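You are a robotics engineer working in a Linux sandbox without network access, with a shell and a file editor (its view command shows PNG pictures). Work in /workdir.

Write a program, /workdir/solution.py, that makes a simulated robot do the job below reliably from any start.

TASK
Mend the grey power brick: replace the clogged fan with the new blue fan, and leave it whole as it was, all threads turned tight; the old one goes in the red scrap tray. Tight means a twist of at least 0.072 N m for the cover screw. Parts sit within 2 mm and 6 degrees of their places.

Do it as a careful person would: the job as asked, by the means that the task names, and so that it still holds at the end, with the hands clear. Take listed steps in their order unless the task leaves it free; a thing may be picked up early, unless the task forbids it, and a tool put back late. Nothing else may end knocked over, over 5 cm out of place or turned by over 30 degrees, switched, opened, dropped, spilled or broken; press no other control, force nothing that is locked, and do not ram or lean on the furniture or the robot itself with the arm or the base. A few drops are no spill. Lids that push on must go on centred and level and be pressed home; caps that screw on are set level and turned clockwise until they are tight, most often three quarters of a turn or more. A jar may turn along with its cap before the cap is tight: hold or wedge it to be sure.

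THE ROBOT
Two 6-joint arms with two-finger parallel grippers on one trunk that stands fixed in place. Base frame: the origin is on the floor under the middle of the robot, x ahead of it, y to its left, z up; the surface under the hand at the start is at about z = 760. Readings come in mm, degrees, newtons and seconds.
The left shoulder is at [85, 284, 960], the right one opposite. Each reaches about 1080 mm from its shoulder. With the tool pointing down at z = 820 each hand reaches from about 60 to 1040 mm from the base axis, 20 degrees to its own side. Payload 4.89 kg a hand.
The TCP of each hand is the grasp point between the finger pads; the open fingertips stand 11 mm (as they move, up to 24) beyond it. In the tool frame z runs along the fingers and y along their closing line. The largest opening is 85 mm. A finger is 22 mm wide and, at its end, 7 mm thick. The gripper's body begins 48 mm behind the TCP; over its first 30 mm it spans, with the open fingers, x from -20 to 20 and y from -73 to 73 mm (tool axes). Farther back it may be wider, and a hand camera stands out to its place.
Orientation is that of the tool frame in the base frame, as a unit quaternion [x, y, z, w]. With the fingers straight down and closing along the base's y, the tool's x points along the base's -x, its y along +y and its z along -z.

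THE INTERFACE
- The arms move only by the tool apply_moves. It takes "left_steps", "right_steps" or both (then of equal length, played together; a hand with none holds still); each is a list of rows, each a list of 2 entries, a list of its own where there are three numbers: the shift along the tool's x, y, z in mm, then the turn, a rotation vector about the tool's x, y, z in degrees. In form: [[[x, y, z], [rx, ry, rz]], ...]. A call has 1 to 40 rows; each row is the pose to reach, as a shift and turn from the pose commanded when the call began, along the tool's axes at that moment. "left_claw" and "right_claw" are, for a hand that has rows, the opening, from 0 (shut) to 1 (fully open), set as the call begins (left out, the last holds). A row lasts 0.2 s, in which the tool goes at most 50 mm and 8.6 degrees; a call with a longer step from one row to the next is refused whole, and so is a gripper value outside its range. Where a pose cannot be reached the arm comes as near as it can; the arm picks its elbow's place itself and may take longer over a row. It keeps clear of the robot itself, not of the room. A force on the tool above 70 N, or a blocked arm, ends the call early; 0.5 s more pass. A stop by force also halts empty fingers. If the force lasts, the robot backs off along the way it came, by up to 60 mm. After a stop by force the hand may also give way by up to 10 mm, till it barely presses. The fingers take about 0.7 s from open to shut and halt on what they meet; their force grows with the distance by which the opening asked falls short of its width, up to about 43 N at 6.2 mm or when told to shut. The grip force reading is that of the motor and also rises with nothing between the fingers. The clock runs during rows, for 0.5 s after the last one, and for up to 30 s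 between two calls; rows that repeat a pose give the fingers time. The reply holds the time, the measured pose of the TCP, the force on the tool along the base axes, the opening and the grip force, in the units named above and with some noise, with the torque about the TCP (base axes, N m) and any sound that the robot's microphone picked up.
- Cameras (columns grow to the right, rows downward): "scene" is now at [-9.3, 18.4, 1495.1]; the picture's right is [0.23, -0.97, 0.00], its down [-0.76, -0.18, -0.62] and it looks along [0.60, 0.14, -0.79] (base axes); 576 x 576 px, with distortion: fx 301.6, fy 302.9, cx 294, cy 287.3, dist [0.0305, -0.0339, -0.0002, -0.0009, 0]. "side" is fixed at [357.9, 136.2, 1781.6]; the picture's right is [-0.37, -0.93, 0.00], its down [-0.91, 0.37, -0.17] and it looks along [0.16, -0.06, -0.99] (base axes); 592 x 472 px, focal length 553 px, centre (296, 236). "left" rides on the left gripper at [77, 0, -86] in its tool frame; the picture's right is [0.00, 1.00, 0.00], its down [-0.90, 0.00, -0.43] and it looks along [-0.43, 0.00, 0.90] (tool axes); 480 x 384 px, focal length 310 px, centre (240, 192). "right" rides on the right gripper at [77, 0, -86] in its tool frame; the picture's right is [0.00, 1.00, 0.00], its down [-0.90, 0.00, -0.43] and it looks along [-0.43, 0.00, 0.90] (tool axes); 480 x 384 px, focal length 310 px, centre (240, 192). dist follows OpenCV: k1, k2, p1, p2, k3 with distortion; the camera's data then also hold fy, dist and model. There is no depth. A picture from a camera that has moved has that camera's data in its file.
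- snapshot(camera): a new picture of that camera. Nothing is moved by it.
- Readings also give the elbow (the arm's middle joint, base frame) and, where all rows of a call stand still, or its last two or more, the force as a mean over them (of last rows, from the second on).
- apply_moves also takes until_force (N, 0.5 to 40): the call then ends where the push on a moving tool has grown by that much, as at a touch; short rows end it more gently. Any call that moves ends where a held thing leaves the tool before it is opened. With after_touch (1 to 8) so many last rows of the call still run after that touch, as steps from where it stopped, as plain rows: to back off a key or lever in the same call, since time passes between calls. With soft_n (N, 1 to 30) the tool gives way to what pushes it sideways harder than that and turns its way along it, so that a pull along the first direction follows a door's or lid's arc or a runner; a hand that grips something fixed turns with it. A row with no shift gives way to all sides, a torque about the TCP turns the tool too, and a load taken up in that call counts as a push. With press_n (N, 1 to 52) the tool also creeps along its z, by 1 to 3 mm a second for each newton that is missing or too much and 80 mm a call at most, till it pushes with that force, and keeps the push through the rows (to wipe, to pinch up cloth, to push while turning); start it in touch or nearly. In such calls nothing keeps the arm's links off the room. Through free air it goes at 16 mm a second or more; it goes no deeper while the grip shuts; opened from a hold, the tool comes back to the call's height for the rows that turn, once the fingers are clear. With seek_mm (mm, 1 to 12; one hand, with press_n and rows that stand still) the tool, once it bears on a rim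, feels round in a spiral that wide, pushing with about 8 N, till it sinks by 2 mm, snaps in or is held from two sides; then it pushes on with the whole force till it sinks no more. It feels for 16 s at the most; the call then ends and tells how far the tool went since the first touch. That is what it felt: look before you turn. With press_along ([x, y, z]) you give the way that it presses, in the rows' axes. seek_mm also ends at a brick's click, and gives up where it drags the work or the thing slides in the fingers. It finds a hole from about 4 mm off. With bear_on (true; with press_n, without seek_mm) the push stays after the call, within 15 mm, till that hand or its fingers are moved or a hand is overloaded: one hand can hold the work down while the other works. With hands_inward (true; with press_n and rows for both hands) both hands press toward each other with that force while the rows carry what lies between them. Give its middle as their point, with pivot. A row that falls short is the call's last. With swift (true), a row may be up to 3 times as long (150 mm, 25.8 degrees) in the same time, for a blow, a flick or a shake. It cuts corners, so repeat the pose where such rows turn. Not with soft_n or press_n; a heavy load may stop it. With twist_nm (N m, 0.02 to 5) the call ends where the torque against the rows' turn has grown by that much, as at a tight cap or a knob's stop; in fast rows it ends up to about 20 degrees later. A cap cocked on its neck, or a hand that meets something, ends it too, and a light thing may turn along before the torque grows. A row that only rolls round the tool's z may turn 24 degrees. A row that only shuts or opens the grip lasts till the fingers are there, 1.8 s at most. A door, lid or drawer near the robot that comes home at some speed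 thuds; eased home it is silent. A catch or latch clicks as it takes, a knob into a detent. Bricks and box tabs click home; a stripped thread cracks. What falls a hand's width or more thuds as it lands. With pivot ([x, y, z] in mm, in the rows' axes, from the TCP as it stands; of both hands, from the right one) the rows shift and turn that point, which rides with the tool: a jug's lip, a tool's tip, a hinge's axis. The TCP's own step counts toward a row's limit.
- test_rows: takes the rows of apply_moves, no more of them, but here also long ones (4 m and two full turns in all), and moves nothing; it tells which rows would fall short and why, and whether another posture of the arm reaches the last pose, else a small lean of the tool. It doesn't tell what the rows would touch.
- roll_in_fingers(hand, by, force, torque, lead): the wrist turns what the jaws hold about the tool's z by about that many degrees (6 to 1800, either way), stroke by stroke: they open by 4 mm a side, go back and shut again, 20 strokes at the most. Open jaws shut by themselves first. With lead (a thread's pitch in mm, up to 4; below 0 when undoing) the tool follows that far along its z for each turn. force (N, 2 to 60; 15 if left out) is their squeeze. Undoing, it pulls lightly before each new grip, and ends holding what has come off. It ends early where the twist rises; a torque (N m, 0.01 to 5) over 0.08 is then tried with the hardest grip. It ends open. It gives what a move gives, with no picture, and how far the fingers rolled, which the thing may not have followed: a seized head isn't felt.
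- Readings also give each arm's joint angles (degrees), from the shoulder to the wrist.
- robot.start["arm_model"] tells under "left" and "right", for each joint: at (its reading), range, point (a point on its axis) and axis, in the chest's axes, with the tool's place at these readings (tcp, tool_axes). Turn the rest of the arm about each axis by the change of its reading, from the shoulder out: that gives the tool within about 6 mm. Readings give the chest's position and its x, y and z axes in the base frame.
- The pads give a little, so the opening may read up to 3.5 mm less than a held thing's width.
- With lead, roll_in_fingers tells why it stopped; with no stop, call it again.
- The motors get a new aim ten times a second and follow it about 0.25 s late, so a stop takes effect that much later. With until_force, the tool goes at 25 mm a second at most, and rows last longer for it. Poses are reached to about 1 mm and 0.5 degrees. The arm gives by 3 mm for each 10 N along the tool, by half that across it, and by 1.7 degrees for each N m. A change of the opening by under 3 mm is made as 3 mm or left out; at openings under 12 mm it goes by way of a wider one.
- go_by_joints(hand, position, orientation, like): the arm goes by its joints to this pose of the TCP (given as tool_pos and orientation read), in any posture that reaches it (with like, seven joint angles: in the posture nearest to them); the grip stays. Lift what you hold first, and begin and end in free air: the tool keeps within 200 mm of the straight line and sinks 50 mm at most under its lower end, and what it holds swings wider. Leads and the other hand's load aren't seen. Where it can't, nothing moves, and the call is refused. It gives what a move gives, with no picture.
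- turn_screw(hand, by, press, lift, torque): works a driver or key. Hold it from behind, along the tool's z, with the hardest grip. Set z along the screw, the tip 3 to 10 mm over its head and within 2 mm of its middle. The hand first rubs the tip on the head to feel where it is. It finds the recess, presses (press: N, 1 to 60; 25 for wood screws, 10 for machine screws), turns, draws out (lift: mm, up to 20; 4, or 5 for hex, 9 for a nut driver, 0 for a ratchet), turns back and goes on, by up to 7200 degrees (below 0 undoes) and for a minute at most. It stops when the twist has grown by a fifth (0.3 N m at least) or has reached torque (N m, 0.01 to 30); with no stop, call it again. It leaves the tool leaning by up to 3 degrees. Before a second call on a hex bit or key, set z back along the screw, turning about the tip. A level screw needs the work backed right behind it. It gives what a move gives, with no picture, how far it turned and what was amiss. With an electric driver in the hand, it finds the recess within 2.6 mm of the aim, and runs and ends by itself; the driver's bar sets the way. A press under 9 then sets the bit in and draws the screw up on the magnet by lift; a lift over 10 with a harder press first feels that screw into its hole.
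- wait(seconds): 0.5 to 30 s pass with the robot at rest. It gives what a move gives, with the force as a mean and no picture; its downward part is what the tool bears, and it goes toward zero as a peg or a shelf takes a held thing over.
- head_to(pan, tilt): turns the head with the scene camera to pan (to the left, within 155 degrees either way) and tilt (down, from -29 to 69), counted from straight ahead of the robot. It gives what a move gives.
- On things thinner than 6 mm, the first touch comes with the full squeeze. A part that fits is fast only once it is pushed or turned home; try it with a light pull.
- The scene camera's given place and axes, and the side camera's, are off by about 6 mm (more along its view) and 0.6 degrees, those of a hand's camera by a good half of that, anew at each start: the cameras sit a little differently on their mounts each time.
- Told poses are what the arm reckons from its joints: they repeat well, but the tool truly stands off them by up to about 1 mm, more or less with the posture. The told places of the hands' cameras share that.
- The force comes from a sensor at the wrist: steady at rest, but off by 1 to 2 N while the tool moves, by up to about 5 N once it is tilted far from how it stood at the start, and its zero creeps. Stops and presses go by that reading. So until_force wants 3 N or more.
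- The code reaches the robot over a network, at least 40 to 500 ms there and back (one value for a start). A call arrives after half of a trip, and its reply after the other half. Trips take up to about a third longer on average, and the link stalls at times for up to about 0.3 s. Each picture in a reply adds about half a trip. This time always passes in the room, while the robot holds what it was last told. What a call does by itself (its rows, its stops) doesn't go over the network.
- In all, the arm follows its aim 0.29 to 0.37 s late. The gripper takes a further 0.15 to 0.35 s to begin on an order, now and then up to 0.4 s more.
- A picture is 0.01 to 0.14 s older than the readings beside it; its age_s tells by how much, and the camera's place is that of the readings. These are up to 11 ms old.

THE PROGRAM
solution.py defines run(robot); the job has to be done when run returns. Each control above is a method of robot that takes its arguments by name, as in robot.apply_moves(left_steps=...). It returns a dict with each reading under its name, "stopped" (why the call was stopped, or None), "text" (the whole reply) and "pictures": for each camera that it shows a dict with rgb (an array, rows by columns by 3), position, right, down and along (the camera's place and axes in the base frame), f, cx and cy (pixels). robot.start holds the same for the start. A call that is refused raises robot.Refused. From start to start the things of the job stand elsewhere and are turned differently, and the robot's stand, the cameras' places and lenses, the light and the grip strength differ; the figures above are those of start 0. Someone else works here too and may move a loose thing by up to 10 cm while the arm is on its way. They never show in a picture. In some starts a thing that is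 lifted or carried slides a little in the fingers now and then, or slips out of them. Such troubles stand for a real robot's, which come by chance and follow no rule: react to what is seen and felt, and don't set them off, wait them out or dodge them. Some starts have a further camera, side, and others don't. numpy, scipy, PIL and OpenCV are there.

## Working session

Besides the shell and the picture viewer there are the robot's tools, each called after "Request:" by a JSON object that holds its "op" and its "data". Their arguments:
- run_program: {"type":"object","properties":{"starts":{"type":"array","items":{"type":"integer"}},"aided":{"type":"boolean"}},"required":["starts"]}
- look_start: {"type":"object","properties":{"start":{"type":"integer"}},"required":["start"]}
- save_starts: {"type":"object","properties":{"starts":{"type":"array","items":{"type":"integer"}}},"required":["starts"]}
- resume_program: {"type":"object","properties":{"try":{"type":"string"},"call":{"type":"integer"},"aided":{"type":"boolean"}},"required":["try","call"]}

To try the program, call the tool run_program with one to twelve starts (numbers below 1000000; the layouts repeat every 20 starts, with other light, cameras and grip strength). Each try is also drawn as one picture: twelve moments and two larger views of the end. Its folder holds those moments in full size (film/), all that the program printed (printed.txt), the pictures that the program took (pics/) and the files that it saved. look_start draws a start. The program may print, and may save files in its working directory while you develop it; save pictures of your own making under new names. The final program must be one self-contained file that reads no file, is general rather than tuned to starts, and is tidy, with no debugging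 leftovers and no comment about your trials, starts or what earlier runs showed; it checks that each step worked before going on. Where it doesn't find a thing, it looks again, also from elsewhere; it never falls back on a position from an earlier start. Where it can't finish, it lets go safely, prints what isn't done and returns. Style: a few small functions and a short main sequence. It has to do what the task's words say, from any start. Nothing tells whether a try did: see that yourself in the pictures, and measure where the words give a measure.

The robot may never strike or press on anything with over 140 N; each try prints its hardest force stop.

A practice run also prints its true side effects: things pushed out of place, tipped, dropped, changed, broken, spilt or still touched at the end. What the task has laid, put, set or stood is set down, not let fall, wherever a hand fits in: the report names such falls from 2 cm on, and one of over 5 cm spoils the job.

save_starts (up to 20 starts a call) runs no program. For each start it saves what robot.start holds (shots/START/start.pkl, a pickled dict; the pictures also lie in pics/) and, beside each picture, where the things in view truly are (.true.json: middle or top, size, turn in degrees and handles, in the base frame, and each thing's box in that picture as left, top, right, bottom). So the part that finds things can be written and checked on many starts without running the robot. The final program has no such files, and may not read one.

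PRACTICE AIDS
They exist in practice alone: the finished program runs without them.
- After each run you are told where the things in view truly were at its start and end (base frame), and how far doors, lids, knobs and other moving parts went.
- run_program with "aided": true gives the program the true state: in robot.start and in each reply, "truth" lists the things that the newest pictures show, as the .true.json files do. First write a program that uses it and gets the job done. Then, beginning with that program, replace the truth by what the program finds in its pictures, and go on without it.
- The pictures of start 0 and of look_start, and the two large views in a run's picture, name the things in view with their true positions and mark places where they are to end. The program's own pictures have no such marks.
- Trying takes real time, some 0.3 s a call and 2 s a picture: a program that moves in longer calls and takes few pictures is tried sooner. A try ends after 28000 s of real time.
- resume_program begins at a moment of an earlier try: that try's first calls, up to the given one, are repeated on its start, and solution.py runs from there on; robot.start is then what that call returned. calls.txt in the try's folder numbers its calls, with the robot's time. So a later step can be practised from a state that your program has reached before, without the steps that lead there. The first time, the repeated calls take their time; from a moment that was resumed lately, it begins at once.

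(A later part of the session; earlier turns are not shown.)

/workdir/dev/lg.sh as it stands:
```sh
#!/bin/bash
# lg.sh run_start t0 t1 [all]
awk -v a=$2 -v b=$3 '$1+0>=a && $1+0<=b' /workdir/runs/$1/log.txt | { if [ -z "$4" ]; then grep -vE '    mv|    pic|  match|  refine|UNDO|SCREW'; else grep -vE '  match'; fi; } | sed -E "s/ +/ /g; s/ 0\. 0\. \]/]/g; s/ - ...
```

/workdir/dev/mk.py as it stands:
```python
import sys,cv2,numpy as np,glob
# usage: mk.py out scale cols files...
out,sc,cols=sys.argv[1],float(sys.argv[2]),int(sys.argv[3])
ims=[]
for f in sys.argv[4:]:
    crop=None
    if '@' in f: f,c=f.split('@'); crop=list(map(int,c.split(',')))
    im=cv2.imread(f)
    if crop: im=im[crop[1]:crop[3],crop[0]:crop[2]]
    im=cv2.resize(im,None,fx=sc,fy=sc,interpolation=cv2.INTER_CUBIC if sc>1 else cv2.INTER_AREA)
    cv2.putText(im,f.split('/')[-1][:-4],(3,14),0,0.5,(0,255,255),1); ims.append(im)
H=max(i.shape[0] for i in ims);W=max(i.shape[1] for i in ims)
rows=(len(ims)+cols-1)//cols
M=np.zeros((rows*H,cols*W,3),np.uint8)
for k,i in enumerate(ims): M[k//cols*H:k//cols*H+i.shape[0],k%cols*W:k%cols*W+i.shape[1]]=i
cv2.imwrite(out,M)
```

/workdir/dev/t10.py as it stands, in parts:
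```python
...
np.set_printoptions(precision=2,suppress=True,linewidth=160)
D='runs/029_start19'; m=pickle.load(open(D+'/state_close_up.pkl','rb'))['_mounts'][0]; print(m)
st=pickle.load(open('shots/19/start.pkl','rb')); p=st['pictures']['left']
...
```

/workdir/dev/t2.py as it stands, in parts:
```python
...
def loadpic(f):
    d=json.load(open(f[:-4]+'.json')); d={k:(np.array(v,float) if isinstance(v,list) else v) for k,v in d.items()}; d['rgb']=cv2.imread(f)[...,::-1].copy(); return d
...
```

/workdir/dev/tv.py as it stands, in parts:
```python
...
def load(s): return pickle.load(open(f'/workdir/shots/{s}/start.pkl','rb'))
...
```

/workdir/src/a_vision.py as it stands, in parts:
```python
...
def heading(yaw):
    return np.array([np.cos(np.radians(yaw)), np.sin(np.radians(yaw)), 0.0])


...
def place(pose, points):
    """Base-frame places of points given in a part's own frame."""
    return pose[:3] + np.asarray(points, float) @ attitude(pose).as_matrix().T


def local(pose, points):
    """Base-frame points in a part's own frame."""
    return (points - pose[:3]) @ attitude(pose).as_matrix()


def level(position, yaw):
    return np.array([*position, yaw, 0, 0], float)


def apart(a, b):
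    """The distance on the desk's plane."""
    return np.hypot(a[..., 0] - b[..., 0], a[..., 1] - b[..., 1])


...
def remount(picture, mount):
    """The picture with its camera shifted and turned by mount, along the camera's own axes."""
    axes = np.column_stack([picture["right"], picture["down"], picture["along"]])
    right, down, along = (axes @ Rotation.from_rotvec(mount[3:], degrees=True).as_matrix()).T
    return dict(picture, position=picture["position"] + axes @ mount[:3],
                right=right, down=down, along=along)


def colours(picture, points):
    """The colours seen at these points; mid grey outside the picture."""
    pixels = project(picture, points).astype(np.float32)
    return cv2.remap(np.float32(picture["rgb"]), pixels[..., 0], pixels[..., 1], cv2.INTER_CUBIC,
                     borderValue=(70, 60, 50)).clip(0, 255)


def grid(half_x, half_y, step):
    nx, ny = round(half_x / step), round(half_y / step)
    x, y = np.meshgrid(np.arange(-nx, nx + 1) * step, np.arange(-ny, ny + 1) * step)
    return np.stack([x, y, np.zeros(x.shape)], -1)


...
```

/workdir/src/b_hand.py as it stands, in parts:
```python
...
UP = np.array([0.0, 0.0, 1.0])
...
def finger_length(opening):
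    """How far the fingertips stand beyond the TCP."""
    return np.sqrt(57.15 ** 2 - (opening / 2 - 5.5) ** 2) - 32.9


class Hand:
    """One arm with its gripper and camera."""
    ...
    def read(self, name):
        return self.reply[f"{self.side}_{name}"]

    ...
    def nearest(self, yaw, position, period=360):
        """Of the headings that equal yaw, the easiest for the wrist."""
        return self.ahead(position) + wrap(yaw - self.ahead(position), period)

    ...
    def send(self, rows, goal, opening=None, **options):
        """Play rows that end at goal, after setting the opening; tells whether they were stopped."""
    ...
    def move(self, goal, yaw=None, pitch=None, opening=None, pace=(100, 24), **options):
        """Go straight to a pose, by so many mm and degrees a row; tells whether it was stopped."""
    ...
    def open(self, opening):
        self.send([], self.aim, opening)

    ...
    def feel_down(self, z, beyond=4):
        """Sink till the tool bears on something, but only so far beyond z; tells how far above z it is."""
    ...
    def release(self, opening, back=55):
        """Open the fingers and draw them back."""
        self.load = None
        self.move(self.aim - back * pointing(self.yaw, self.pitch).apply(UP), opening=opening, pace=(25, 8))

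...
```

```bash
cd /workdir; python dev/mk.py dev/a.png 2 2 runs/038_start2/pics/329_left.png@100,60,380,340 runs/038_start2/pics/344_left.png@100,60,380,300; ls runs/038_start2/ runs/038_start2/pics | head -30
```

```text
runs/038_start2/:
calls.txt
film
film.png
log.txt
map_close_up.png
map_fit_new_fan.png
map_get_bearings.png
map_make_room.png
map_open_up.png
map_put_brick_back.png
map_scrap_old_fan.png
map_tighten_screws.png
map_undo_screws.png
pics
printed.txt
solution.py
state_close_up.pkl
state_fit_new_fan.pkl
state_get_bearings.pkl
state_make_room.pkl
state_open_up.pkl
state_put_brick_back.pkl
state_scrap_old_fan.pkl
state_survey.pkl
state_tighten_screws.pkl
state_undo_screws.pkl

runs/038_start2/pics:
000_left.json
```

View /workdir/dev/a.png

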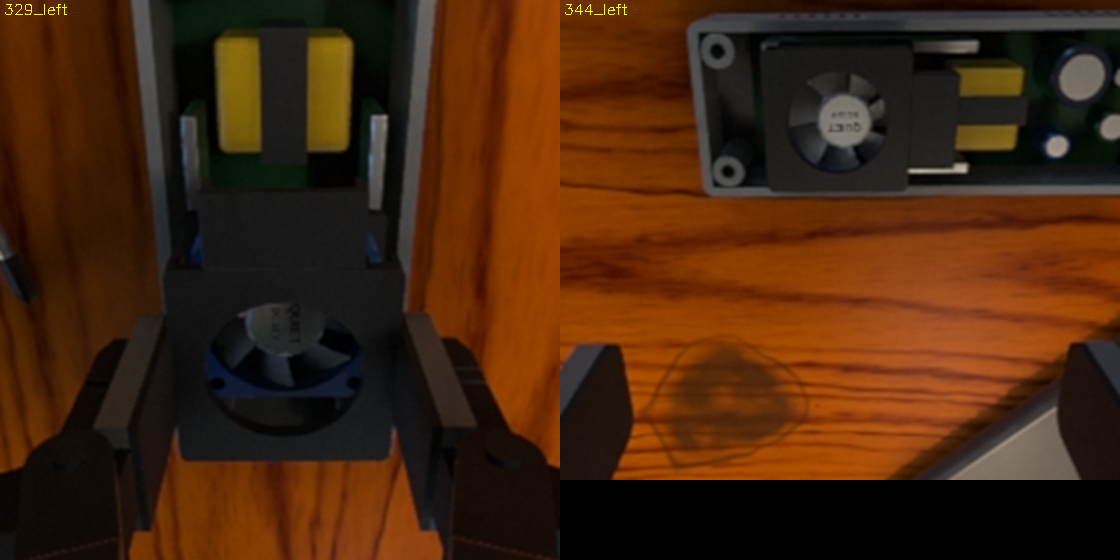

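```bash
cd /workdir; cat dev/t2.py | head -30; python - <<'E'
import json,glob
f=sorted(glob.glob('shots/2/pics/*true.json'))[0]
for t in json.load(open(f)) if isinstance(json.load(open(f)),list) else json.load(open(f))['things']: print(t['name'], end='; ')
E
grep -n "rescue\|match_askew" runs/038_start{2,3,6}/log.txt | cut -c1-220
```

```text
import sys,time; sys.path.insert(0,'dev'); sys.path.insert(0,'src')
from a_vision import *
import json,glob,pickle
np.set_printoptions(precision=2,suppress=True,linewidth=160)
def loadpic(f):
    d=json.load(open(f[:-4]+'.json')); d={k:(np.array(v,float) if isinstance(v,list) else v) for k,v in d.items()}; d['rgb']=cv2.imread(f)[...,::-1].copy(); return d
def P(run,n,cam='left'): return loadpic(glob.glob(f'runs/{run:03d}_*/pics/{n:03d}_{cam}.png')[0])
def draw(pic,model,pose,sc=3):
    im=cv2.resize(pic['rgb'][...,::-1],None,fx=sc,fy=sc,interpolation=cv2.INTER_CUBIC)
    for u in project(pic,place(pose,outline(model)[0])): cv2.circle(im,tuple(np.int32((u+.5)*sc)),1,(0,255,0),-1)
    for u in trace(pic,model,pose,0.9)[1]: cv2.circle(im,tuple(np.int32((u+.5)*sc)),1,(255,0,255),-1)
    return im
if __name__=='__main__':
    pics=[P(16,n) for n in (263,265,267,269,271,274)]
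    t=time.time(); m,pose,ag=calibrate(pics,NEW_FAN,np.array([681,106,770,23,0,0.])); print(m,pose,ag,time.time()-t)
    for p in pics: print(*refine(remount(p,m),NEW_FAN,pose,lift=5))
    print('cover')
    for n,c,z in ((358,(761,214),808),(360,(761,214),808),(329,(561,-20),781),(331,(561,-20),781),(336,(561,-20),781)):
        p=remount(P(20,n),m); s,q=match(p,COVER,np.array([*c,z,-130,0,0.]),30,2); print(n,s,q,*refine(p,COVER,q),*refine(p,COVER,q,lift=5))
    print('case')
    for r,n in ((20,325),(20,327),(15,229),(15,251),(15,253),(15,255)):
        p=remount(P(r,n),m); s,q=match(p,CASE,np.array([761,214,787,-130,0,0.]),30,2); print(n,s,q,*refine(p,CASE,q),*refine(p,CASE,q,lift=5))
    print('hood')
    for r,n in ((15,227),(15,246),(17,292),(17,297),(17,299)):
        p=remount(P(r,n),m); s,q=match(p,HOOD,np.array([853,334,769,-130,0,0.]),30,1.5); print(n,s,q,*refine(p,HOOD,q),*refine(p,HOOD,q,lift=5))
    np.save('/tmp/m0.npy',m)
grey power brick; new blue fan; brick cover; cover screw; cover screw; cover screw; cover screw; scrap; cross screwdriver; red scrap tray; runs/038_start2/log.txt:505: 573.4 #299  match_askew (fan hood [851.    61.68 767.62 -92.09   0.     0.  ])  -> (0.29 [837.61  38.92 800.44 -94.33 -33.23  29.33])
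runs/038_start2/log.txt:506: 573.4 #299  rescue (fan hood)  -> None
runs/038_start3/log.txt:407: 605.3 #255  match_askew (new fan [575.27 -17.93 769.72  13.06   0.     0.  ])  -> (0.80 [515.2  -18.85 771.19   6.37   1.22  -1.67])
runs/038_start3/log.txt:408: 605.3 #255  rescue (new fan)  -> None
runs/038_start3/log.txt:511: 704.6 #308  match_askew (fan hood [754.06 110.92 768.22 299.11   0.     0.  ])  -> (0.24 [747.98  91.54 833.14 319.91  11.74  15.62])
runs/038_start3/log.txt:512: 704.6 #308  rescue (fan hood)  -> None
runs/038_start6/log.txt:462: 639.7 #278  match_askew (fan hood [742.4  188.45 768.32 226.39   0.     0.  ])  -> (0.31 [726.53 180.32 848.3  226.89  30.84  -2.04])
runs/038_start6/log.txt:463: 639.7 #278  rescue (fan hood)  -> None
```

```bash
cd /workdir; W=200 dev/lg.sh 038_start6 380 410 all | grep -v "pic left\|refine"; echo ...; W=200 dev/lg.sh 038_start6 555 606 ; echo; W=200 dev/lg.sh 038_start6 639 702 all | grep -v "pic left\|refine"
```

```text
 380.5 #154 mv l 11 {swift: 1} [756.0, 205.9, 1045.5] j7 -132.6 F [0.4, -0.1, 0.3] Tz -0.02 op 85.3 gf 0.2 
 382.9 #155 mv l 4 {swift: 1, claw: 0.694} [756.5, 207.9, 873.4] j7 -132.5 F [0.8, -0.4, 0.0] Tz -0.02 op 59.3 gf 0.0 
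 386.4 #156 mv l 12 {until_force: 8} [748.1, 197.5, 819.7] j7 -132.1 F [0.0, -0.3, -0.3] Tz 0.01 op 59.3 gf 0.0 
 388.9 #157 mv l 1 {claw: 0.0} [748.6, 197.4, 820.1] j7 -132.1 F [0.1, -0.7, 3.2] Tz 0.04 op 45.2 gf 31.0 
 388.9 #157 grip (left fan hood [740.46 190.09 804.42 225.77] -134.23 [747.64 197.47 819.82] -15) -> True
 392.2 #158 mv l 11 [748.5, 197.4, 840.9] j7 -132.0 F [0.4, -0.3, -1.4] Tz 0.0 op 45.2 gf 30.1 pop 
 393.9 #159 mv l 3 {until_force: 8} [748.5, 197.5, 825.8] j7 -132.0 F [0.3, -0.4, 0.0] Tz 0.0 op 45.2 gf 30.5 
 396.3 #160 mv l 10 {until_force: 4} [748.6, 197.3, 821.6] j7 -132.0 F [-0.3, -0.5, 0.9] Tz 0.03 op 45.2 gf 30.3 STOP 8  force on the tool changed by as much as was asked; the commanded pose now li
 396.3 #160 feel_down (left 820.10) -> 1.50
 398.6 #161 mv l 4 {claw: 0.694} [758.5, 207.2, 874.5] j7 -132.8 F [0.1, -0.5, -1.4] Tz -0.01 op 59.5 gf 0.0 
 401.2 #162 mv r 6 {claw: 0.847} [668.5, 116.2, 889.6] j7 -14.0 F [-0.1, 0.3, -1.4] Tz -0.02 op 72.8 gf 0.0 
 401.2 #162 take_out (fan hood) -> None
 402.9 #163 mv r 3 {swift: 1} [668.7, 115.4, 1050.1] j7 -14.1 F [0.4, 0.0, -1.5] Tz 0.0 op 72.8 gf 0.1 
 406.0 #164 mv r 10 {swift: 1} [337.1, -616.7, 1098.2] j7 -0.2 F [0.0, 0.1, -0.6] Tz 0.0 op 72.8 gf 0.0 
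 407.2 #165 mv r 1 [336.3, -618.1, 1100.0] j7 0.4 F [-0.1, -0.2, -0.5] Tz 0.0 op 72.8 gf 0.1 
...
 562.5 #237 grip (left new fan [625.92 47.7 769.82 144.46] -35.54) -> True
 564.6 #238 pick_up (new fan left [742.96 189.09 799.82 226.32]) -> left
 566.0 #240 measure_load (left) -> True
 569.4 #241 carry (left [742.73 189.3 799.82 226.31]) -> 814.06
 570.8 #243 measure_load (left) -> True
 572.8 #244 carry (left [742.73 189.3 799.82 226.31]) -> 814.41
 577.4 #246 feel_down (left 814.41) -> -0.01
 584.5 #251 locate (left open case [767.25 214.97 789.52 226.31]) -> [767.31 214.91 789.52 226.38]
 584.5 #251 sits_right (new fan) -> True
 584.5 #251 put_on_seat (left) -> True
 584.5 #251 ===== close_up real 865 wer brick [767.0, 214.0, 777.0] -134.0 0 | blue fan [743.0, 189.0, 795.0] -133.0 0 | ick cover [733.0, 322.0, 770.0] -134.0 0 | ase cover [1183.0, 206.0, 800.0] -13
 587.0 #253 locate (left open case [767.31 214.91 789.52 226.38]) -> [767.44 214.74 789.52 226.39]
 589.7 #255 locate (left fan hood [882.29 333.76 768.32 225.72]) -> [884.23 334.28 768.32 225.49]
 599.8 #258 grip (left fan hood [884.23 334.28 768.32 225.49] 45.49) -> True
 601.9 #259 pick_up (fan hood left [742.27 188.63 804.42 226.38]) -> left
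 603.3 #261 measure_load (left) -> True

 639.7 #277 mv l 6 {swift: 1, claw: 1.0} [764.3, 167.6, 910.2] j7 -34.4 F [0.0, 0.2, -0.5] Tz -0.03 op 85.3 gf 0.1 
 639.7 #278 rescue (fan hood) -> None
 644.1 #279 mv l 2 {swift: 1} [797.5, 186.6, 854.4] j7 -36.1 F [-0.2, -0.1, -0.3] Tz -0.01 op 85.3 gf 0.0 
 644.1 #280 locate (left open case [767.44 214.74 789.52 226.39]) -> [774.13 207.81 789.52 227.92]
 647.0 #281 mv l 3 {swift: 1} [797.7, 186.2, 1050.2] j7 -36.0 F [-0.1, 0.2, -0.8] Tz -0.02 op 85.3 gf 0.1 
 650.0 #282 mv l 9 {swift: 1} [275.8, 682.4, 1101.2] j7 0.4 F [0.2, -0.3, -0.3] Tz -0.02 op 85.3 gf 0.1 
 651.2 #283 mv l 1 [276.3, 683.1, 1100.7] j7 0.0 F [0.3, -0.2, -0.6] Tz -0.01 op 85.3 gf 0.0 
 654.2 #284 mv r 9 {swift: 1} [702.5, 128.9, 1050.8] j7 -16.8 F [0.2, -0.3, -1.0] Tz 0.03 op 85.3 gf 0.0 
 656.6 #285 mv r 5 {swift: 1, claw: 0.847} [703.3, 129.2, 833.3] j7 -16.8 F [0.1, -0.3, -0.9] Tz 0.03 op 72.3 gf 0.2 
 659.9 #286 mv r 11 {until_force: 8} [721.4, 149.5, 785.5] j7 -16.2 F [0.7, 0.1, -1.2] Tz 0.04 op 72.3 gf 0.0 
 662.4 #287 mv r 1 {claw: 0.0} [721.3, 149.2, 785.6] j7 -16.2 F [0.3, -0.6, -1.1] Tz -0.04 op 58.0 gf 31.0 
 662.4 #287 grip (right open case [774.13 207.81 789.52 227.92] 47.92 [721.18 149.17 785.82] -30) -> True
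 665.8 #288 mv l 11 {swift: 1} [767.0, 199.4, 1050.0] j7 -129.7 F [0.3, -0.4, -0.3] Tz 0.0 op 85.3 gf 0.1 
 668.1 #289 mv l 4 {swift: 1, claw: 0.694} [766.6, 199.4, 873.3] j7 -130.1 F [0.6, -0.8, 0.1] Tz -0.03 op 59.3 gf 0.1 
 671.5 #290 mv l 12 {until_force: 8} [756.8, 188.3, 820.3] j7 -129.4 F [0.5, -0.2, -0.1] Tz -0.02 op 59.3 gf 0.1 
 674.0 #291 mv l 1 {claw: 0.0} [757.2, 188.1, 820.5] j7 -129.4 F [1.2, -0.2, 0.2] Tz -0.01 op 45.2 gf 30.9 
 674.0 #291 grip (left fan hood [749.8 180.87 804.42 227.92] -132.08 [756.7 188.51 819.82] -15) -> True
 677.3 #292 mv l 11 [756.8, 187.9, 841.4] j7 -129.2 F [0.1, -0.4, -1.1] Tz -0.01 op 45.2 gf 30.4 
 680.0 #293 mv r 6 {claw: 0.847} [680.7, 105.1, 890.1] j7 -17.7 F [0.3, 0.0, -1.7] Tz 0.01 op 72.8 gf 0.1 
 680.0 #293 take_out (fan hood) -> left
 680.0 #293 free_spot (fan hood (left left)) -> [926.04 269.83 768.32 227.92]
 681.7 #294 mv r 3 {swift: 1} [680.5, 105.1, 1050.3] j7 -17.7 F [0.2, -0.3, -1.5] Tz 0.02 op 72.8 gf 0.3 
 684.8 #295 mv r 10 {swift: 1} [335.2, -623.1, 1098.4] j7 0.0 F [0.1, -0.2, -0.7] Tz 0.01 op 72.8 gf 0.0 
 686.1 #296 mv r 1 [334.1, -622.6, 1100.4] j7 0.1 F [0.3, -0.2, -1.1] Tz 0.0 op 72.8 gf 0.0 
 689.0 #297 mv l 7 [927.3, 274.8, 840.8] j7 -135.4 F [0.0, -0.6, -0.2] Tz -0.01 op 45.2 gf 30.5 
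 690.3 #298 mv l 1 [928.2, 276.2, 840.5] j7 -135.7 F [0.2, -0.1, -0.4] Tz -0.01 op 45.2 gf 30.3 
 691.6 #299 mv l 1 [929.0, 276.3, 840.5] j7 -135.7 F [0.1, -0.7, -0.4] Tz -0.01 op 45.2 gf 30.0 
 691.6 #299 carry (left [926.04 269.83 768.32 227.92]) RAISED Trouble(the left arm is blocked)
 691.6 #299 put_aside (left left) RAISED Trouble(the left arm is blocked)
 691.6 #299 Traceback (most recent call last):
 694.8 #300 mv l 11 {until_force: 8} [928.6, 276.5, 790.6] j7 -135.0 F [0.2, -0.5, -0.3] Tz -0.01 op 45.2 gf 30.8 
 697.8 #301 mv l 11 {until_force: 4} [929.4, 276.6, 785.3] j7 -135.5 F [0.1, -0.3, 0.4] Tz 0.0 op 45.2 gf 30.3 STOP 10  force on the tool changed by as much as was asked; the commanded pose now l
 697.8 #301 feel_down (left 784.40) -> 0.90
 699.9 #302 mv l 3 {claw: 0.696} [932.2, 282.6, 814.0] j7 -135.9 F [0.0, -0.2, -0.8] Tz 0.01 op 59.5 gf 0.2 
 701.4 #303 mv l 4 {swift: 1} [916.9, 285.2, 903.7] j7 -135.7 F [0.0, -0.5, -0.3] Tz -0.02 op 59.5 gf 0.0 
 701.4 #303 ===== end wer brick [775.0, 206.0, 777.0] -132.0 0 | blue fan [751.0, 181.0, 795.0] -132.0 0 | ick cover [733.0, 322.0, 770.0] -134.0 0 | air hood [927.0, 275.0, 765.0] -132.0 0 | ase cove
```

```bash
cd /workdir; grep -E "^ *(60[0-9]|639|644)\..*pic" runs/038_start6/log.txt; sed -n 264,279p runs/038_start6/calls.txt | cut -c1-260
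```

```text
 601.9 #259  pick_up (fan hood left [742.27 188.63 804.42 226.38   0.     0.  ])  -> left
 603.3 #261      pic left 307_left.png
 608.0 #264      pic left 310_left.png
 639.7 #278      pic left 325_left.png
 644.1 #280      pic left 328_left.png
264 608.5 s snapshot
265 610.1 s apply_moves
266 611.6 s apply_moves
267 614.2 s apply_moves
268 616.4 s apply_moves
269 618.3 s apply_moves
270 619.8 s apply_moves
271 622.5 s apply_moves
272 626.1 s apply_moves
273 628.8 s apply_moves
274 631.5 s apply_moves
275 634.8 s apply_moves
276 636.7 s apply_moves
277 639.7 s apply_moves
278 640.1 s snapshot
279 644.1 s apply_moves
```

```bash
cd /workdir; python dev/mk.py dev/a.png 1.3 2 runs/038_start6/pics/{307,310,325,328}_left.png
```

```text
(no output)
```

View /workdir/dev/a.png

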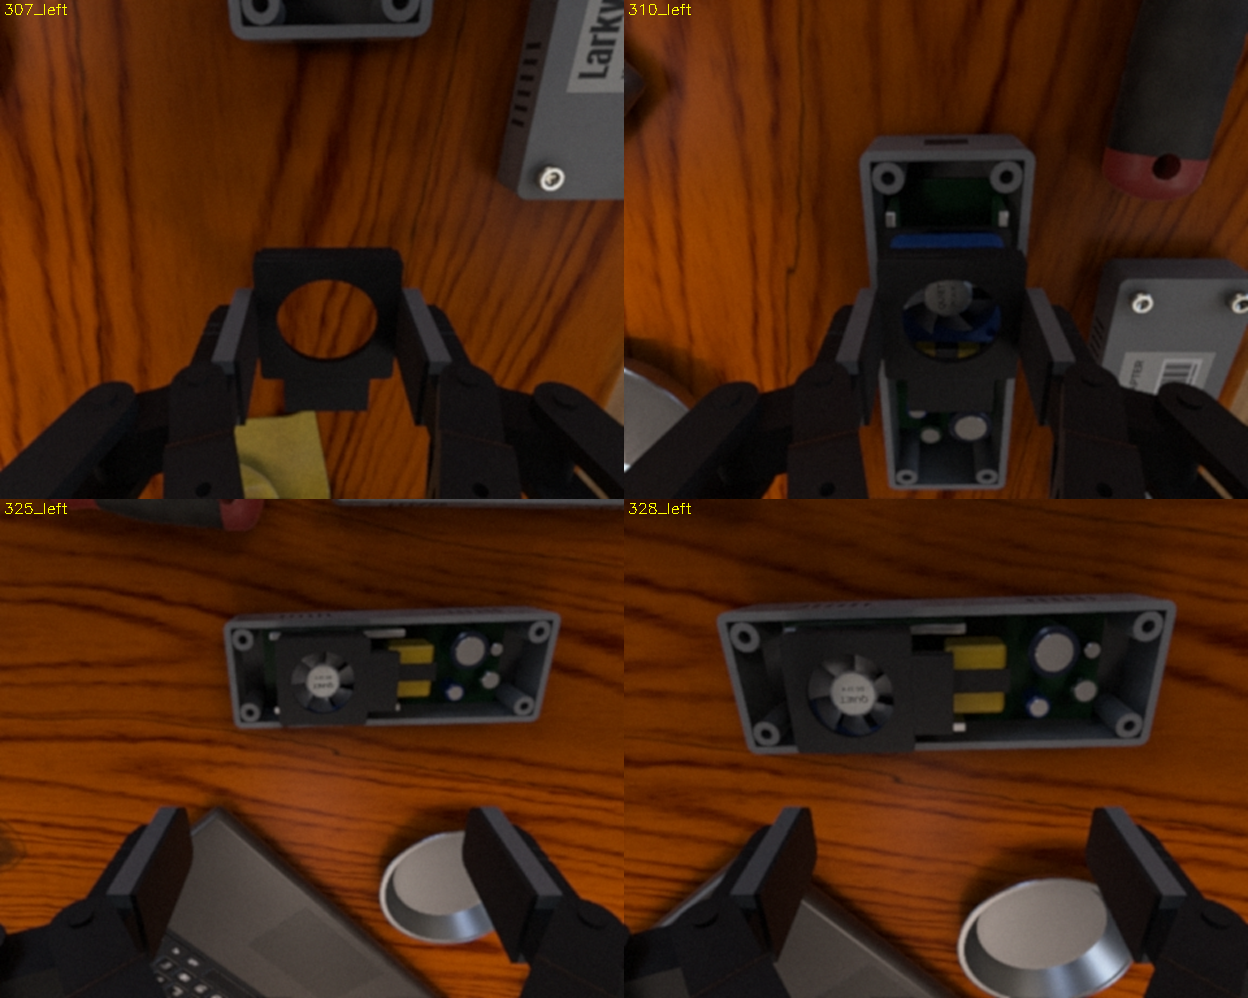

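```bash
cd /workdir; for s in 2 3 4 5 7 8 9; do echo "-- $s"; t=$(grep "press_hood.*True" runs/038_start$s/log.txt | awk '{print $1}'); W=130 dev/lg.sh 038_start$s $(python -c "print($t-22)") $t all | grep -E "press_n: [0-9][0-9]|feel_down|carry|until_force: 4|wiggle|refine .fan hood|measure_load"; done
```

```text
-- 2
 638.7 #331 refine (fan hood [741.13 -10.62 815.82 -92.06]) {tilt: 3, spans: (3.5, 1.8, 0.9)} -> (0.68 [741.18 -9.6 816.77 -91.84 
 638.7 #331 refine (fan hood [741.19 -8.92 815.82 -92.06]) {tilt: 3, spans: (3.5, 1.8, 0.9)} -> (0.69 [741.18 -9.58 816.79 -91.87 
 638.7 #331 measure_load (left) -> True
 640.7 #332 carry (left [850.76 62.24 803.72 -92.3]) -> 817.72
 641.8 #334 refine (fan hood [850.79 62.42 816.29 -92.52]) {tilt: 3, spans: (3.5, 1.8, 0.9)} -> (0.36 [850.97 62.39 816.59 -92.35 
 641.8 #334 refine (fan hood [850.87 64.12 816.29 -92.52]) {tilt: 3, spans: (3.5, 1.8, 0.9)} -> (0.42 [850.96 62.45 816.76 -92.31 
 641.8 #334 measure_load (left) -> False
 643.0 #335 carry (left [850.76 62.24 803.72 -92.3]) -> 817.72
 646.8 #337 mv l 10 {until_force: 4} [850.8, 61.4, 818.3] j7 -76.3 F [0.1, 0.3, 2.2] Tz 0.0 op 45.1 gf 40.0 STOP 10  force on the 
 646.8 #337 feel_down (left 817.72) -> 0.58
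 654.4 #341 mv l 11 {until_force: 4} [850.7, 62.3, 828.0] j7 -76.4 F [-0.4, -0.6, 1.7] Tz 0.01 op 24.4 gf 0.0 STOP 11  force on th
 654.4 #341 feel_down (left 827.59) -> 0.41
 657.6 #342 mv l 8 {press_n: 22} [852.4, 61.7, 826.5] j7 -76.4 F [-0.5, 0.6, 21.8] Tz -0.02 op 24.4 gf 1.5 snap 
-- 3
 785.6 #344 carry (left [755.38 110.89 804.32 299.42]) -> 818.24
 789.2 #346 mv l 11 {until_force: 4} [754.9, 110.2, 821.2] j7 -46.8 F [0.0, -0.4, -0.1] Tz 0.0 op 45.2 gf 43.4 STOP 6  force on th
 789.2 #346 feel_down (left 818.24) -> 2.96
 793.5 #347 wiggle (left 0.17 0.70) -> None
 802.1 #351 mv l 10 {until_force: 4} [755.5, 111.4, 828.7] j7 -46.6 F [0.0, -0.3, 1.1] Tz 0.0 op 24.0 gf 0.0 STOP 9  force on the 
 802.1 #351 feel_down (left 828.19) -> 0.51
 804.8 #352 mv l 8 {press_n: 22} [755.8, 111.7, 827.2] j7 -46.6 F [-2.3, 1.7, 22.0] Tz -0.01 op 24.8 gf 1.8 snap 
-- 4
 577.6 #294 refine (fan hood [887.05 303.13 816.12 259.46]) {tilt: 3, spans: (3.5, 1.8, 0.9)} -> (0.80 [887.41 302.97 815.67 259.2
 577.6 #294 refine (fan hood [886.74 301.45 816.12 259.46]) {tilt: 3, spans: (3.5, 1.8, 0.9)} -> (0.84 [887.4 302.95 815.72 259.21
 577.6 #294 measure_load (left) -> True
 580.1 #295 carry (left [859.75 99.86 803.82 259.75]) -> 819.19
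 581.3 #297 refine (fan hood [860.1 99.85 814.62 259.62]) {tilt: 3, spans: (3.5, 1.8, 0.9)} -> (0.54 [859.94 100.32 815.3 259.71 0
 581.3 #297 refine (fan hood [858.26 89.81 814.62 259.62]) {tilt: 3, spans: (3.5, 1.8, 0.9)} -> (0.28 [857.3 87.97 814.73 259.89 -
 581.3 #297 measure_load (left) -> True
 582.7 #298 carry (left [859.75 99.86 803.82 259.75]) -> 818.51
 586.4 #300 mv l 10 {until_force: 4} [859.5, 98.8, 818.7] j7 93.1 F [1.1, 0.8, 1.3] Tz 0.01 op 45.1 gf 31.5 STOP 9  force on the t
 586.4 #300 feel_down (left 818.51) -> 0.19
 593.8 #304 mv l 10 {until_force: 4} [859.9, 99.8, 828.3] j7 93.1 F [0.8, 1.0, 1.2] Tz 0.01 op 24.5 gf 0.2 STOP 9  force on the to
 593.8 #304 feel_down (left 827.69) -> 0.61
 596.7 #305 mv l 8 {press_n: 22} [860.8, 99.6, 826.8] j7 92.8 F [-2.0, 2.3, 23.1] Tz -0.04 op 23.1 gf 2.2 snap 
-- 5
 495.8 #234 carry (left [659.8 50.72 804.22 214.64]) -> 819.45
 497.1 #236 refine (fan hood [659.51 50.16 815.86 214.45]) {tilt: 3, spans: (3.5, 1.8, 0.9)} -> (0.39 [659.58 49.82 816.08 212.48 
 497.1 #236 refine (fan hood [651.06 44.37 815.86 214.45]) {tilt: 3, spans: (3.5, 1.8, 0.9)} -> (0.32 [650.53 43.49 816.78 212.95 
 497.1 #236 measure_load (left) -> False
 498.6 #237 carry (left [659.8 50.72 804.22 214.64]) -> 819.45
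 502.5 #239 mv l 10 {until_force: 4} [659.6, 51.6, 819.3] j7 55.7 F [0.9, 0.6, 0.4] Tz 0.02 op 45.1 gf 31.9 STOP 10  force on the 
 502.5 #239 feel_down (left 819.45) -> -0.15
 510.5 #243 mv l 10 {until_force: 4} [659.8, 50.7, 828.8] j7 55.7 F [1.3, 0.8, 0.9] Tz 0.02 op 24.3 gf 0.0 STOP 9  force on the to
 510.5 #243 feel_down (left 828.09) -> 0.71
 513.7 #244 mv l 8 {press_n: 22} [660.1, 49.8, 827.4] j7 55.9 F [-1.5, -0.7, 21.5] Tz 0.01 op 22.4 gf 1.1 snap 
-- 7
 488.3 #219 carry (left [681.09 96.04 804.62 230.15]) -> 818.73
 489.6 #221 refine (fan hood [680.78 95.98 817.58 230.]) {tilt: 3, spans: (3.5, 1.8, 0.9)} -> (0.36 [681.07 96.09 816. 228.56 0.19
 489.6 #221 refine (fan hood [674.21 88.15 817.58 230.]) {tilt: 3, spans: (3.5, 1.8, 0.9)} -> (0.19 [673.39 88.1 814.72 227.39 8.1
 489.6 #221 measure_load (left) -> False
 491.4 #222 carry (left [681.09 96.04 804.62 230.15]) -> 818.73
 495.5 #224 mv l 11 {until_force: 4} [680.4, 96.0, 819.4] j7 66.8 F [0.4, -0.2, 0.9] Tz -0.01 op 45.1 gf 31.6 STOP 10  force on th
 495.5 #224 feel_down (left 818.73) -> 0.67
 503.8 #228 mv l 11 {until_force: 4} [680.9, 95.7, 828.9] j7 66.8 F [-0.1, -0.1, 1.0] Tz -0.02 op 24.5 gf 0.2 STOP 10  force on th
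 503.8 #228 feel_down (left 828.49) -> 0.41
 506.9 #229 mv l 8 {press_n: 22} [681.3, 95.7, 827.3] j7 66.7 F [-3.5, 0.2, 21.6] Tz -0.02 op 20.3 gf 1.2 snap 
-- 8
 450.2 #217 refine (fan hood [689.61 79.16 816.02 205.33]) {tilt: 3, spans: (3.5, 1.8, 0.9)} -> (0.72 [689.44 79.59 816.23 205.25 
 450.2 #217 refine (fan hood [688.05 78.51 816.02 202.67]) {tilt: 3, spans: (3.5, 1.8, 0.9)} -> (0.69 [689.47 79.61 816.2 205.28 -
 450.2 #217 measure_load (left) -> True
 452.1 #218 carry (left [663.38 189. 803.72 205.3]) -> 818.48
 453.3 #220 refine (fan hood [663.44 188.89 816.63 205.14]) {tilt: 3, spans: (3.5, 1.8, 0.9)} -> (0.38 [663.62 188.48 816.38 203.9
 453.3 #220 refine (fan hood [654.24 184.58 816.63 205.14]) {tilt: 3, spans: (3.5, 1.8, 0.9)} -> (0.20 [653.59 184.11 817.62 206.2
 453.3 #220 measure_load (left) -> False
 454.6 #221 carry (left [663.38 189. 803.72 205.3]) -> 818.48
 458.6 #223 mv l 10 {until_force: 4} [663.8, 188.0, 818.4] j7 34.6 F [0.2, 0.2, 1.5] Tz 0.0 op 45.3 gf 32.4 STOP 10  force on the 
 458.6 #223 feel_down (left 818.48) -> -0.08
 466.3 #227 mv l 10 {until_force: 4} [663.2, 189.4, 828.3] j7 34.5 F [-0.1, 0.2, 2.1] Tz 0.01 op 24.4 gf 0.1 STOP 10  force on the
 466.3 #227 feel_down (left 827.59) -> 0.71
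 469.3 #228 mv l 8 {press_n: 22} [663.7, 188.7, 826.3] j7 34.4 F [-4.6, -0.3, 20.7] Tz 0.02 op 24.8 gf 1.6 snap 
-- 9
 555.9 #256 carry (left [606.02 -13.61 804.02 219.15]) -> 819.06
 559.1 #258 mv l 10 {until_force: 4} [604.7, -13.5, 823.6] j7 67.5 F [0.5, 1.2, 0.2] Tz 0.02 op 45.1 gf 39.7 STOP 5  force on the 
 559.1 #258 feel_down (left 819.06) -> 4.54
 563.3 #259 wiggle (left 0.17 0.70) -> None
 571.8 #263 mv l 10 {until_force: 4} [606.2, -13.5, 828.5] j7 67.8 F [0.4, 1.3, 0.1] Tz 0.02 op 24.5 gf 0.1 STOP 9  force on the t
 571.8 #263 feel_down (left 827.89) -> 0.61
 575.0 #264 mv l 8 {press_n: 22} [606.4, -13.9, 826.3] j7 67.9 F [-3.3, 3.2, 20.6] Tz 0.03 op 22.1 gf 1.6 snap 
```

```bash
cd /workdir; cat > dev/x_hood.py <<'E'

np.set_printoptions(precision=2, suppress=True, linewidth=200)
def run(robot):
    hand = Hand(robot, 'left'); now = robot.wait(seconds=0.5); hand.reply = now; hand.aim = hand.position
    seats = [level([851.0, 61.68, 803.72], -92.09), level([754.06, 110.92, 804.32], 299.11), level([742.4, 188.45, 804.42], 226.39)]
    seat = min(seats, key=lambda s: apart(s, hand.position))
    def say(t): print(t, local(seat, hand.position), hand.read('contact_force'), hand.read('opening'), hand.heard, hand.reply['stopped'])
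    def truth():
        r = robot.snapshot(camera='left')
        print([(t['name'], t['centre'], t['yaw'], t['tilt']) for t in r.get('truth', []) if 'hood' in t['name'] or 'grey' in t['name']])
    yaw = hand.nearest(seat[3] + 45, seat, 90)
    hand.move(hand.aim, yaw, opening=36); truth()
    hand.move(seat[:3] + 36 * UP)
    print(hand.feel_down(seat[2] + finger_length(36))); say('touch')
    hand.send([np.zeros((2, 3))] * 8, hand.aim, press_n=28); say('28')
    for step in (-0.5, -0.5, -0.5, -0.5, 1, 1, 1, 1, -1, -1):
        if 'snap' in hand.heard: break
        d = Rotation.from_quat(hand.read('orientation')).inv().apply(step * heading(seat[3])); d[2] = 0
        hand.send([np.array([d * min(k, 2) / 2, np.zeros(3)]) for k in range(1, 6)], hand.aim, press_n=28); say(step)
    hand.release(36, 60); say('up'); truth()
E
cat src/a_vision.py src/b_hand.py dev/x_hood.py > solution.py
```

```text
(no output)
```

Request:
{"op": "resume_program", "data": {"try": "038_start2", "call": 289, "aided": true}}

```text
start 2: the program ran to its end; ended at 584 s after 19 calls; force stops 0; side effects: none; picture: runs/039_start2/film.png
truly, at the start (base frame, mm): grey power brick middle [867.0, 87.0, 777.0], turned -92.0 degrees; new blue fan middle [773.0, -10.0, 765.0], turned -68.0 degrees; brick cover middle [867.0, 87.0, 797.0], turned -92.0 degrees; cover screw middle [850.0, 164.0, 799.0], turned -92.0 degrees; cover screw middle [890.0, 163.0, 799.0], turned -92.0 degrees; cover screw middle [844.0, 12.0, 799.0], turned -92.0 degrees; cover screw middle [884.0, 11.0, 799.0], turned -92.0 degrees; scrap top [772.0, -166.0, 764.0], turned -103.0 degrees; cross screwdriver middle [761.0, 152.0, 775.0], turned -79.0 degrees; red scrap tray middle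 [772.0, -166.0, 771.0], turned -103.0 degrees
truly, at the end (base frame, mm): grey power brick middle [853.0, 98.0, 777.0], turned -92.0 degrees; new blue fan middle [852.0, 63.0, 795.0], turned -92.0 degrees; brick cover middle [863.0, 279.0, 770.0], turned -32.0 degrees; air hood middle [853.0, 69.0, 799.0], turned -92.0 degrees; cover screw middle [788.0, 303.0, 773.0], turned 180.0 degrees; cover screw middle [810.0, 337.0, 773.0], turned 174.0 degrees; cover screw middle [917.0, 221.0, 773.0], turned 173.0 degrees; cover screw middle [938.0, 255.0, 773.0], turned 175.0 degrees; clogged fan middle [778.0, -167.0, 769.0], turned 168.0 degrees; scrap top [772.0, -166.0, 764.0], turned -103.0 degrees; cross screwdriver middle [761.0, 152.0, 775.0], turned -79.0 degrees; red scrap tray middle [772.0, -166.0, 771.0], turned -103.0 degrees; laptop middle [1141.0, 211.0, 768.0], turned -138.0 degrees; parts dish middle [1015.0, 360.0, 770.0], turned -90.0 degrees; cleaning cloth middle [1083.0, -202.0, 761.0], its own corners [[994.0, -130.0, 761.0], [1011.0, -287.0, 761.0], [1168.0, -272.0, 761.0], [1151.0, -116.0, 761.0]], 100% lying open; laptop lid middle [1238.0, 103.0, 881.0], turned to 108.1 degrees (shut 0.0, open 125.0)
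truly, parts that move: laptop lid turns from 0 (shut) to 125 (open) degrees: 108.1 at the start, 108.1 to 108.1 on the way, 108.1 at the end
[('grey power brick', [852.0, 98.0, 777.0], -92.0, 0), ('air hood', [852.0, 68.0, 800.0], -92.0, 0)]
0.7137691788300344
touch [-0.22 -0.11 23.58] [-0.7, 0.2, 1.1] 36.3  stopped in row 10 (left hand): the force on the tool changed by as much as was asked; the commanded pose now lies on the row's line, as far along as the tool got
28 [ 0.38  0.01 21.68] [-7.0, 0.6, 27.8] 34.0  None
-0.5 [ 0.38  0.01 21.68] [-7.1, 0.7, 27.8] 34.0  None
-0.5 [ 0.38  0.01 21.68] [-6.9, -1.4, 28.1] 34.0  None
-0.5 [ 0.38  0.01 21.68] [-7.0, -1.8, 27.6] 34.0  None
-0.5 [ 0.28  0.01 21.68] [-7.0, -3.7, 27.8] 34.0  None
1 [ 0.28  0.01 21.68] [-6.9, -1.7, 28.1] 34.0  None
1 [ 0.28  0.11 21.68] [-6.9, 0.3, 28.1] 34.0  None
1 [ 0.38  0.11 21.68] [-6.9, 2.7, 28.2] 34.0  None
1 [ 0.48  0.12 21.68] [-6.6, 4.8, 26.9] 34.0  None
-1 [ 0.47  0.22 21.68] [-7.1, 2.9, 28.2] 34.0  None
-1 [ 0.37  0.21 21.68] [-7.1, 0.4, 28.1] 34.0  None
up [-0.53  0.38 61.18] [0.2, -0.1, 0.3] 36.3  stopped in row 4 (left hand): the held thing left the tool; the commanded pose is now the measured one
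[('grey power brick', [853.0, 98.0, 777.0], -92.0, 0), ('air hood', [853.0, 69.0, 799.0], -92.0, 0)]
```

```bash
cd /workdir; cat > dev/t13.py <<'E'
import sys; sys.path.insert(0,'dev')
from t2 import *
import re
tiles=[]
for s in (2,3,6,5,7,8):
    d=f'runs/038_start{s}'; L=open(d+'/log.txt').read().splitlines()
    st=pickle.load(open(d+'/state_close_up.pkl','rb')); m=st['_mounts'][0]
    events=[]; last=None; pic=None; want=None
    for l in L:
        if 'pic left' in l: pic=l.split()[-1]
        if l.split()[2:3]==['locate'] and 'open case' in l and '-> [' in l:
            pose=np.array([float(v) for v in l.split('-> [')[1].strip('] ').split()]); last=(pic,pose)
            if want: events.append((want,)+last); want=None
        if 'take_out (fan hood)' in l and not events: events.append(('orig',)+last)
        if 'press_hood' in l: want='snap' if 'True' in l else 'FAIL'
    for name,pic,pose in events:
        p=remount(loadpic(f'{d}/pics/{pic}'),m)
        top=level(place(pose,(35.5,0,14.9)),pose[3])
        im=np.uint8(np.clip(colours(p,place(top,grid(30,27,0.16)))*2.6,0,255))[::-1,:,::-1].copy()
        h,w=im.shape[:2]
        for x in (-22.9,0,22.9): cv2.line(im,(int(w/2+x/0.16),h//2-12),(int(w/2+x/0.16),h//2+12),(0,255,0),1)
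        for y in (-22.6,0,22.6): cv2.line(im,(w//2-12,int(h/2+y/0.16)),(w//2+12,int(h/2+y/0.16)),(0,255,0),1)
        cv2.circle(im,(w//2,h//2),int(15.8/0.16),(0,0,255),1)
        cv2.putText(im,f'{s} {name}',(4,16),0,0.6,(0,255,255),2); tiles.append(im)
while len(tiles)%4: tiles.append(tiles[0]*0)
cv2.imwrite('dev/a.png',np.vstack([np.hstack(tiles[i:i+4]) for i in range(0,len(tiles),4)]))
E
python dev/t13.py; grep -h "pop" runs/038_start3/log.txt | cut -c1-150
```

```text
 518.5 #214      mv l 11  [748.7, 120.0, 840.0] j7 -50.6 F [0.3, -0.4, -1.2] Tz -0.03 op 45.2 gf 43.3 pop 
```

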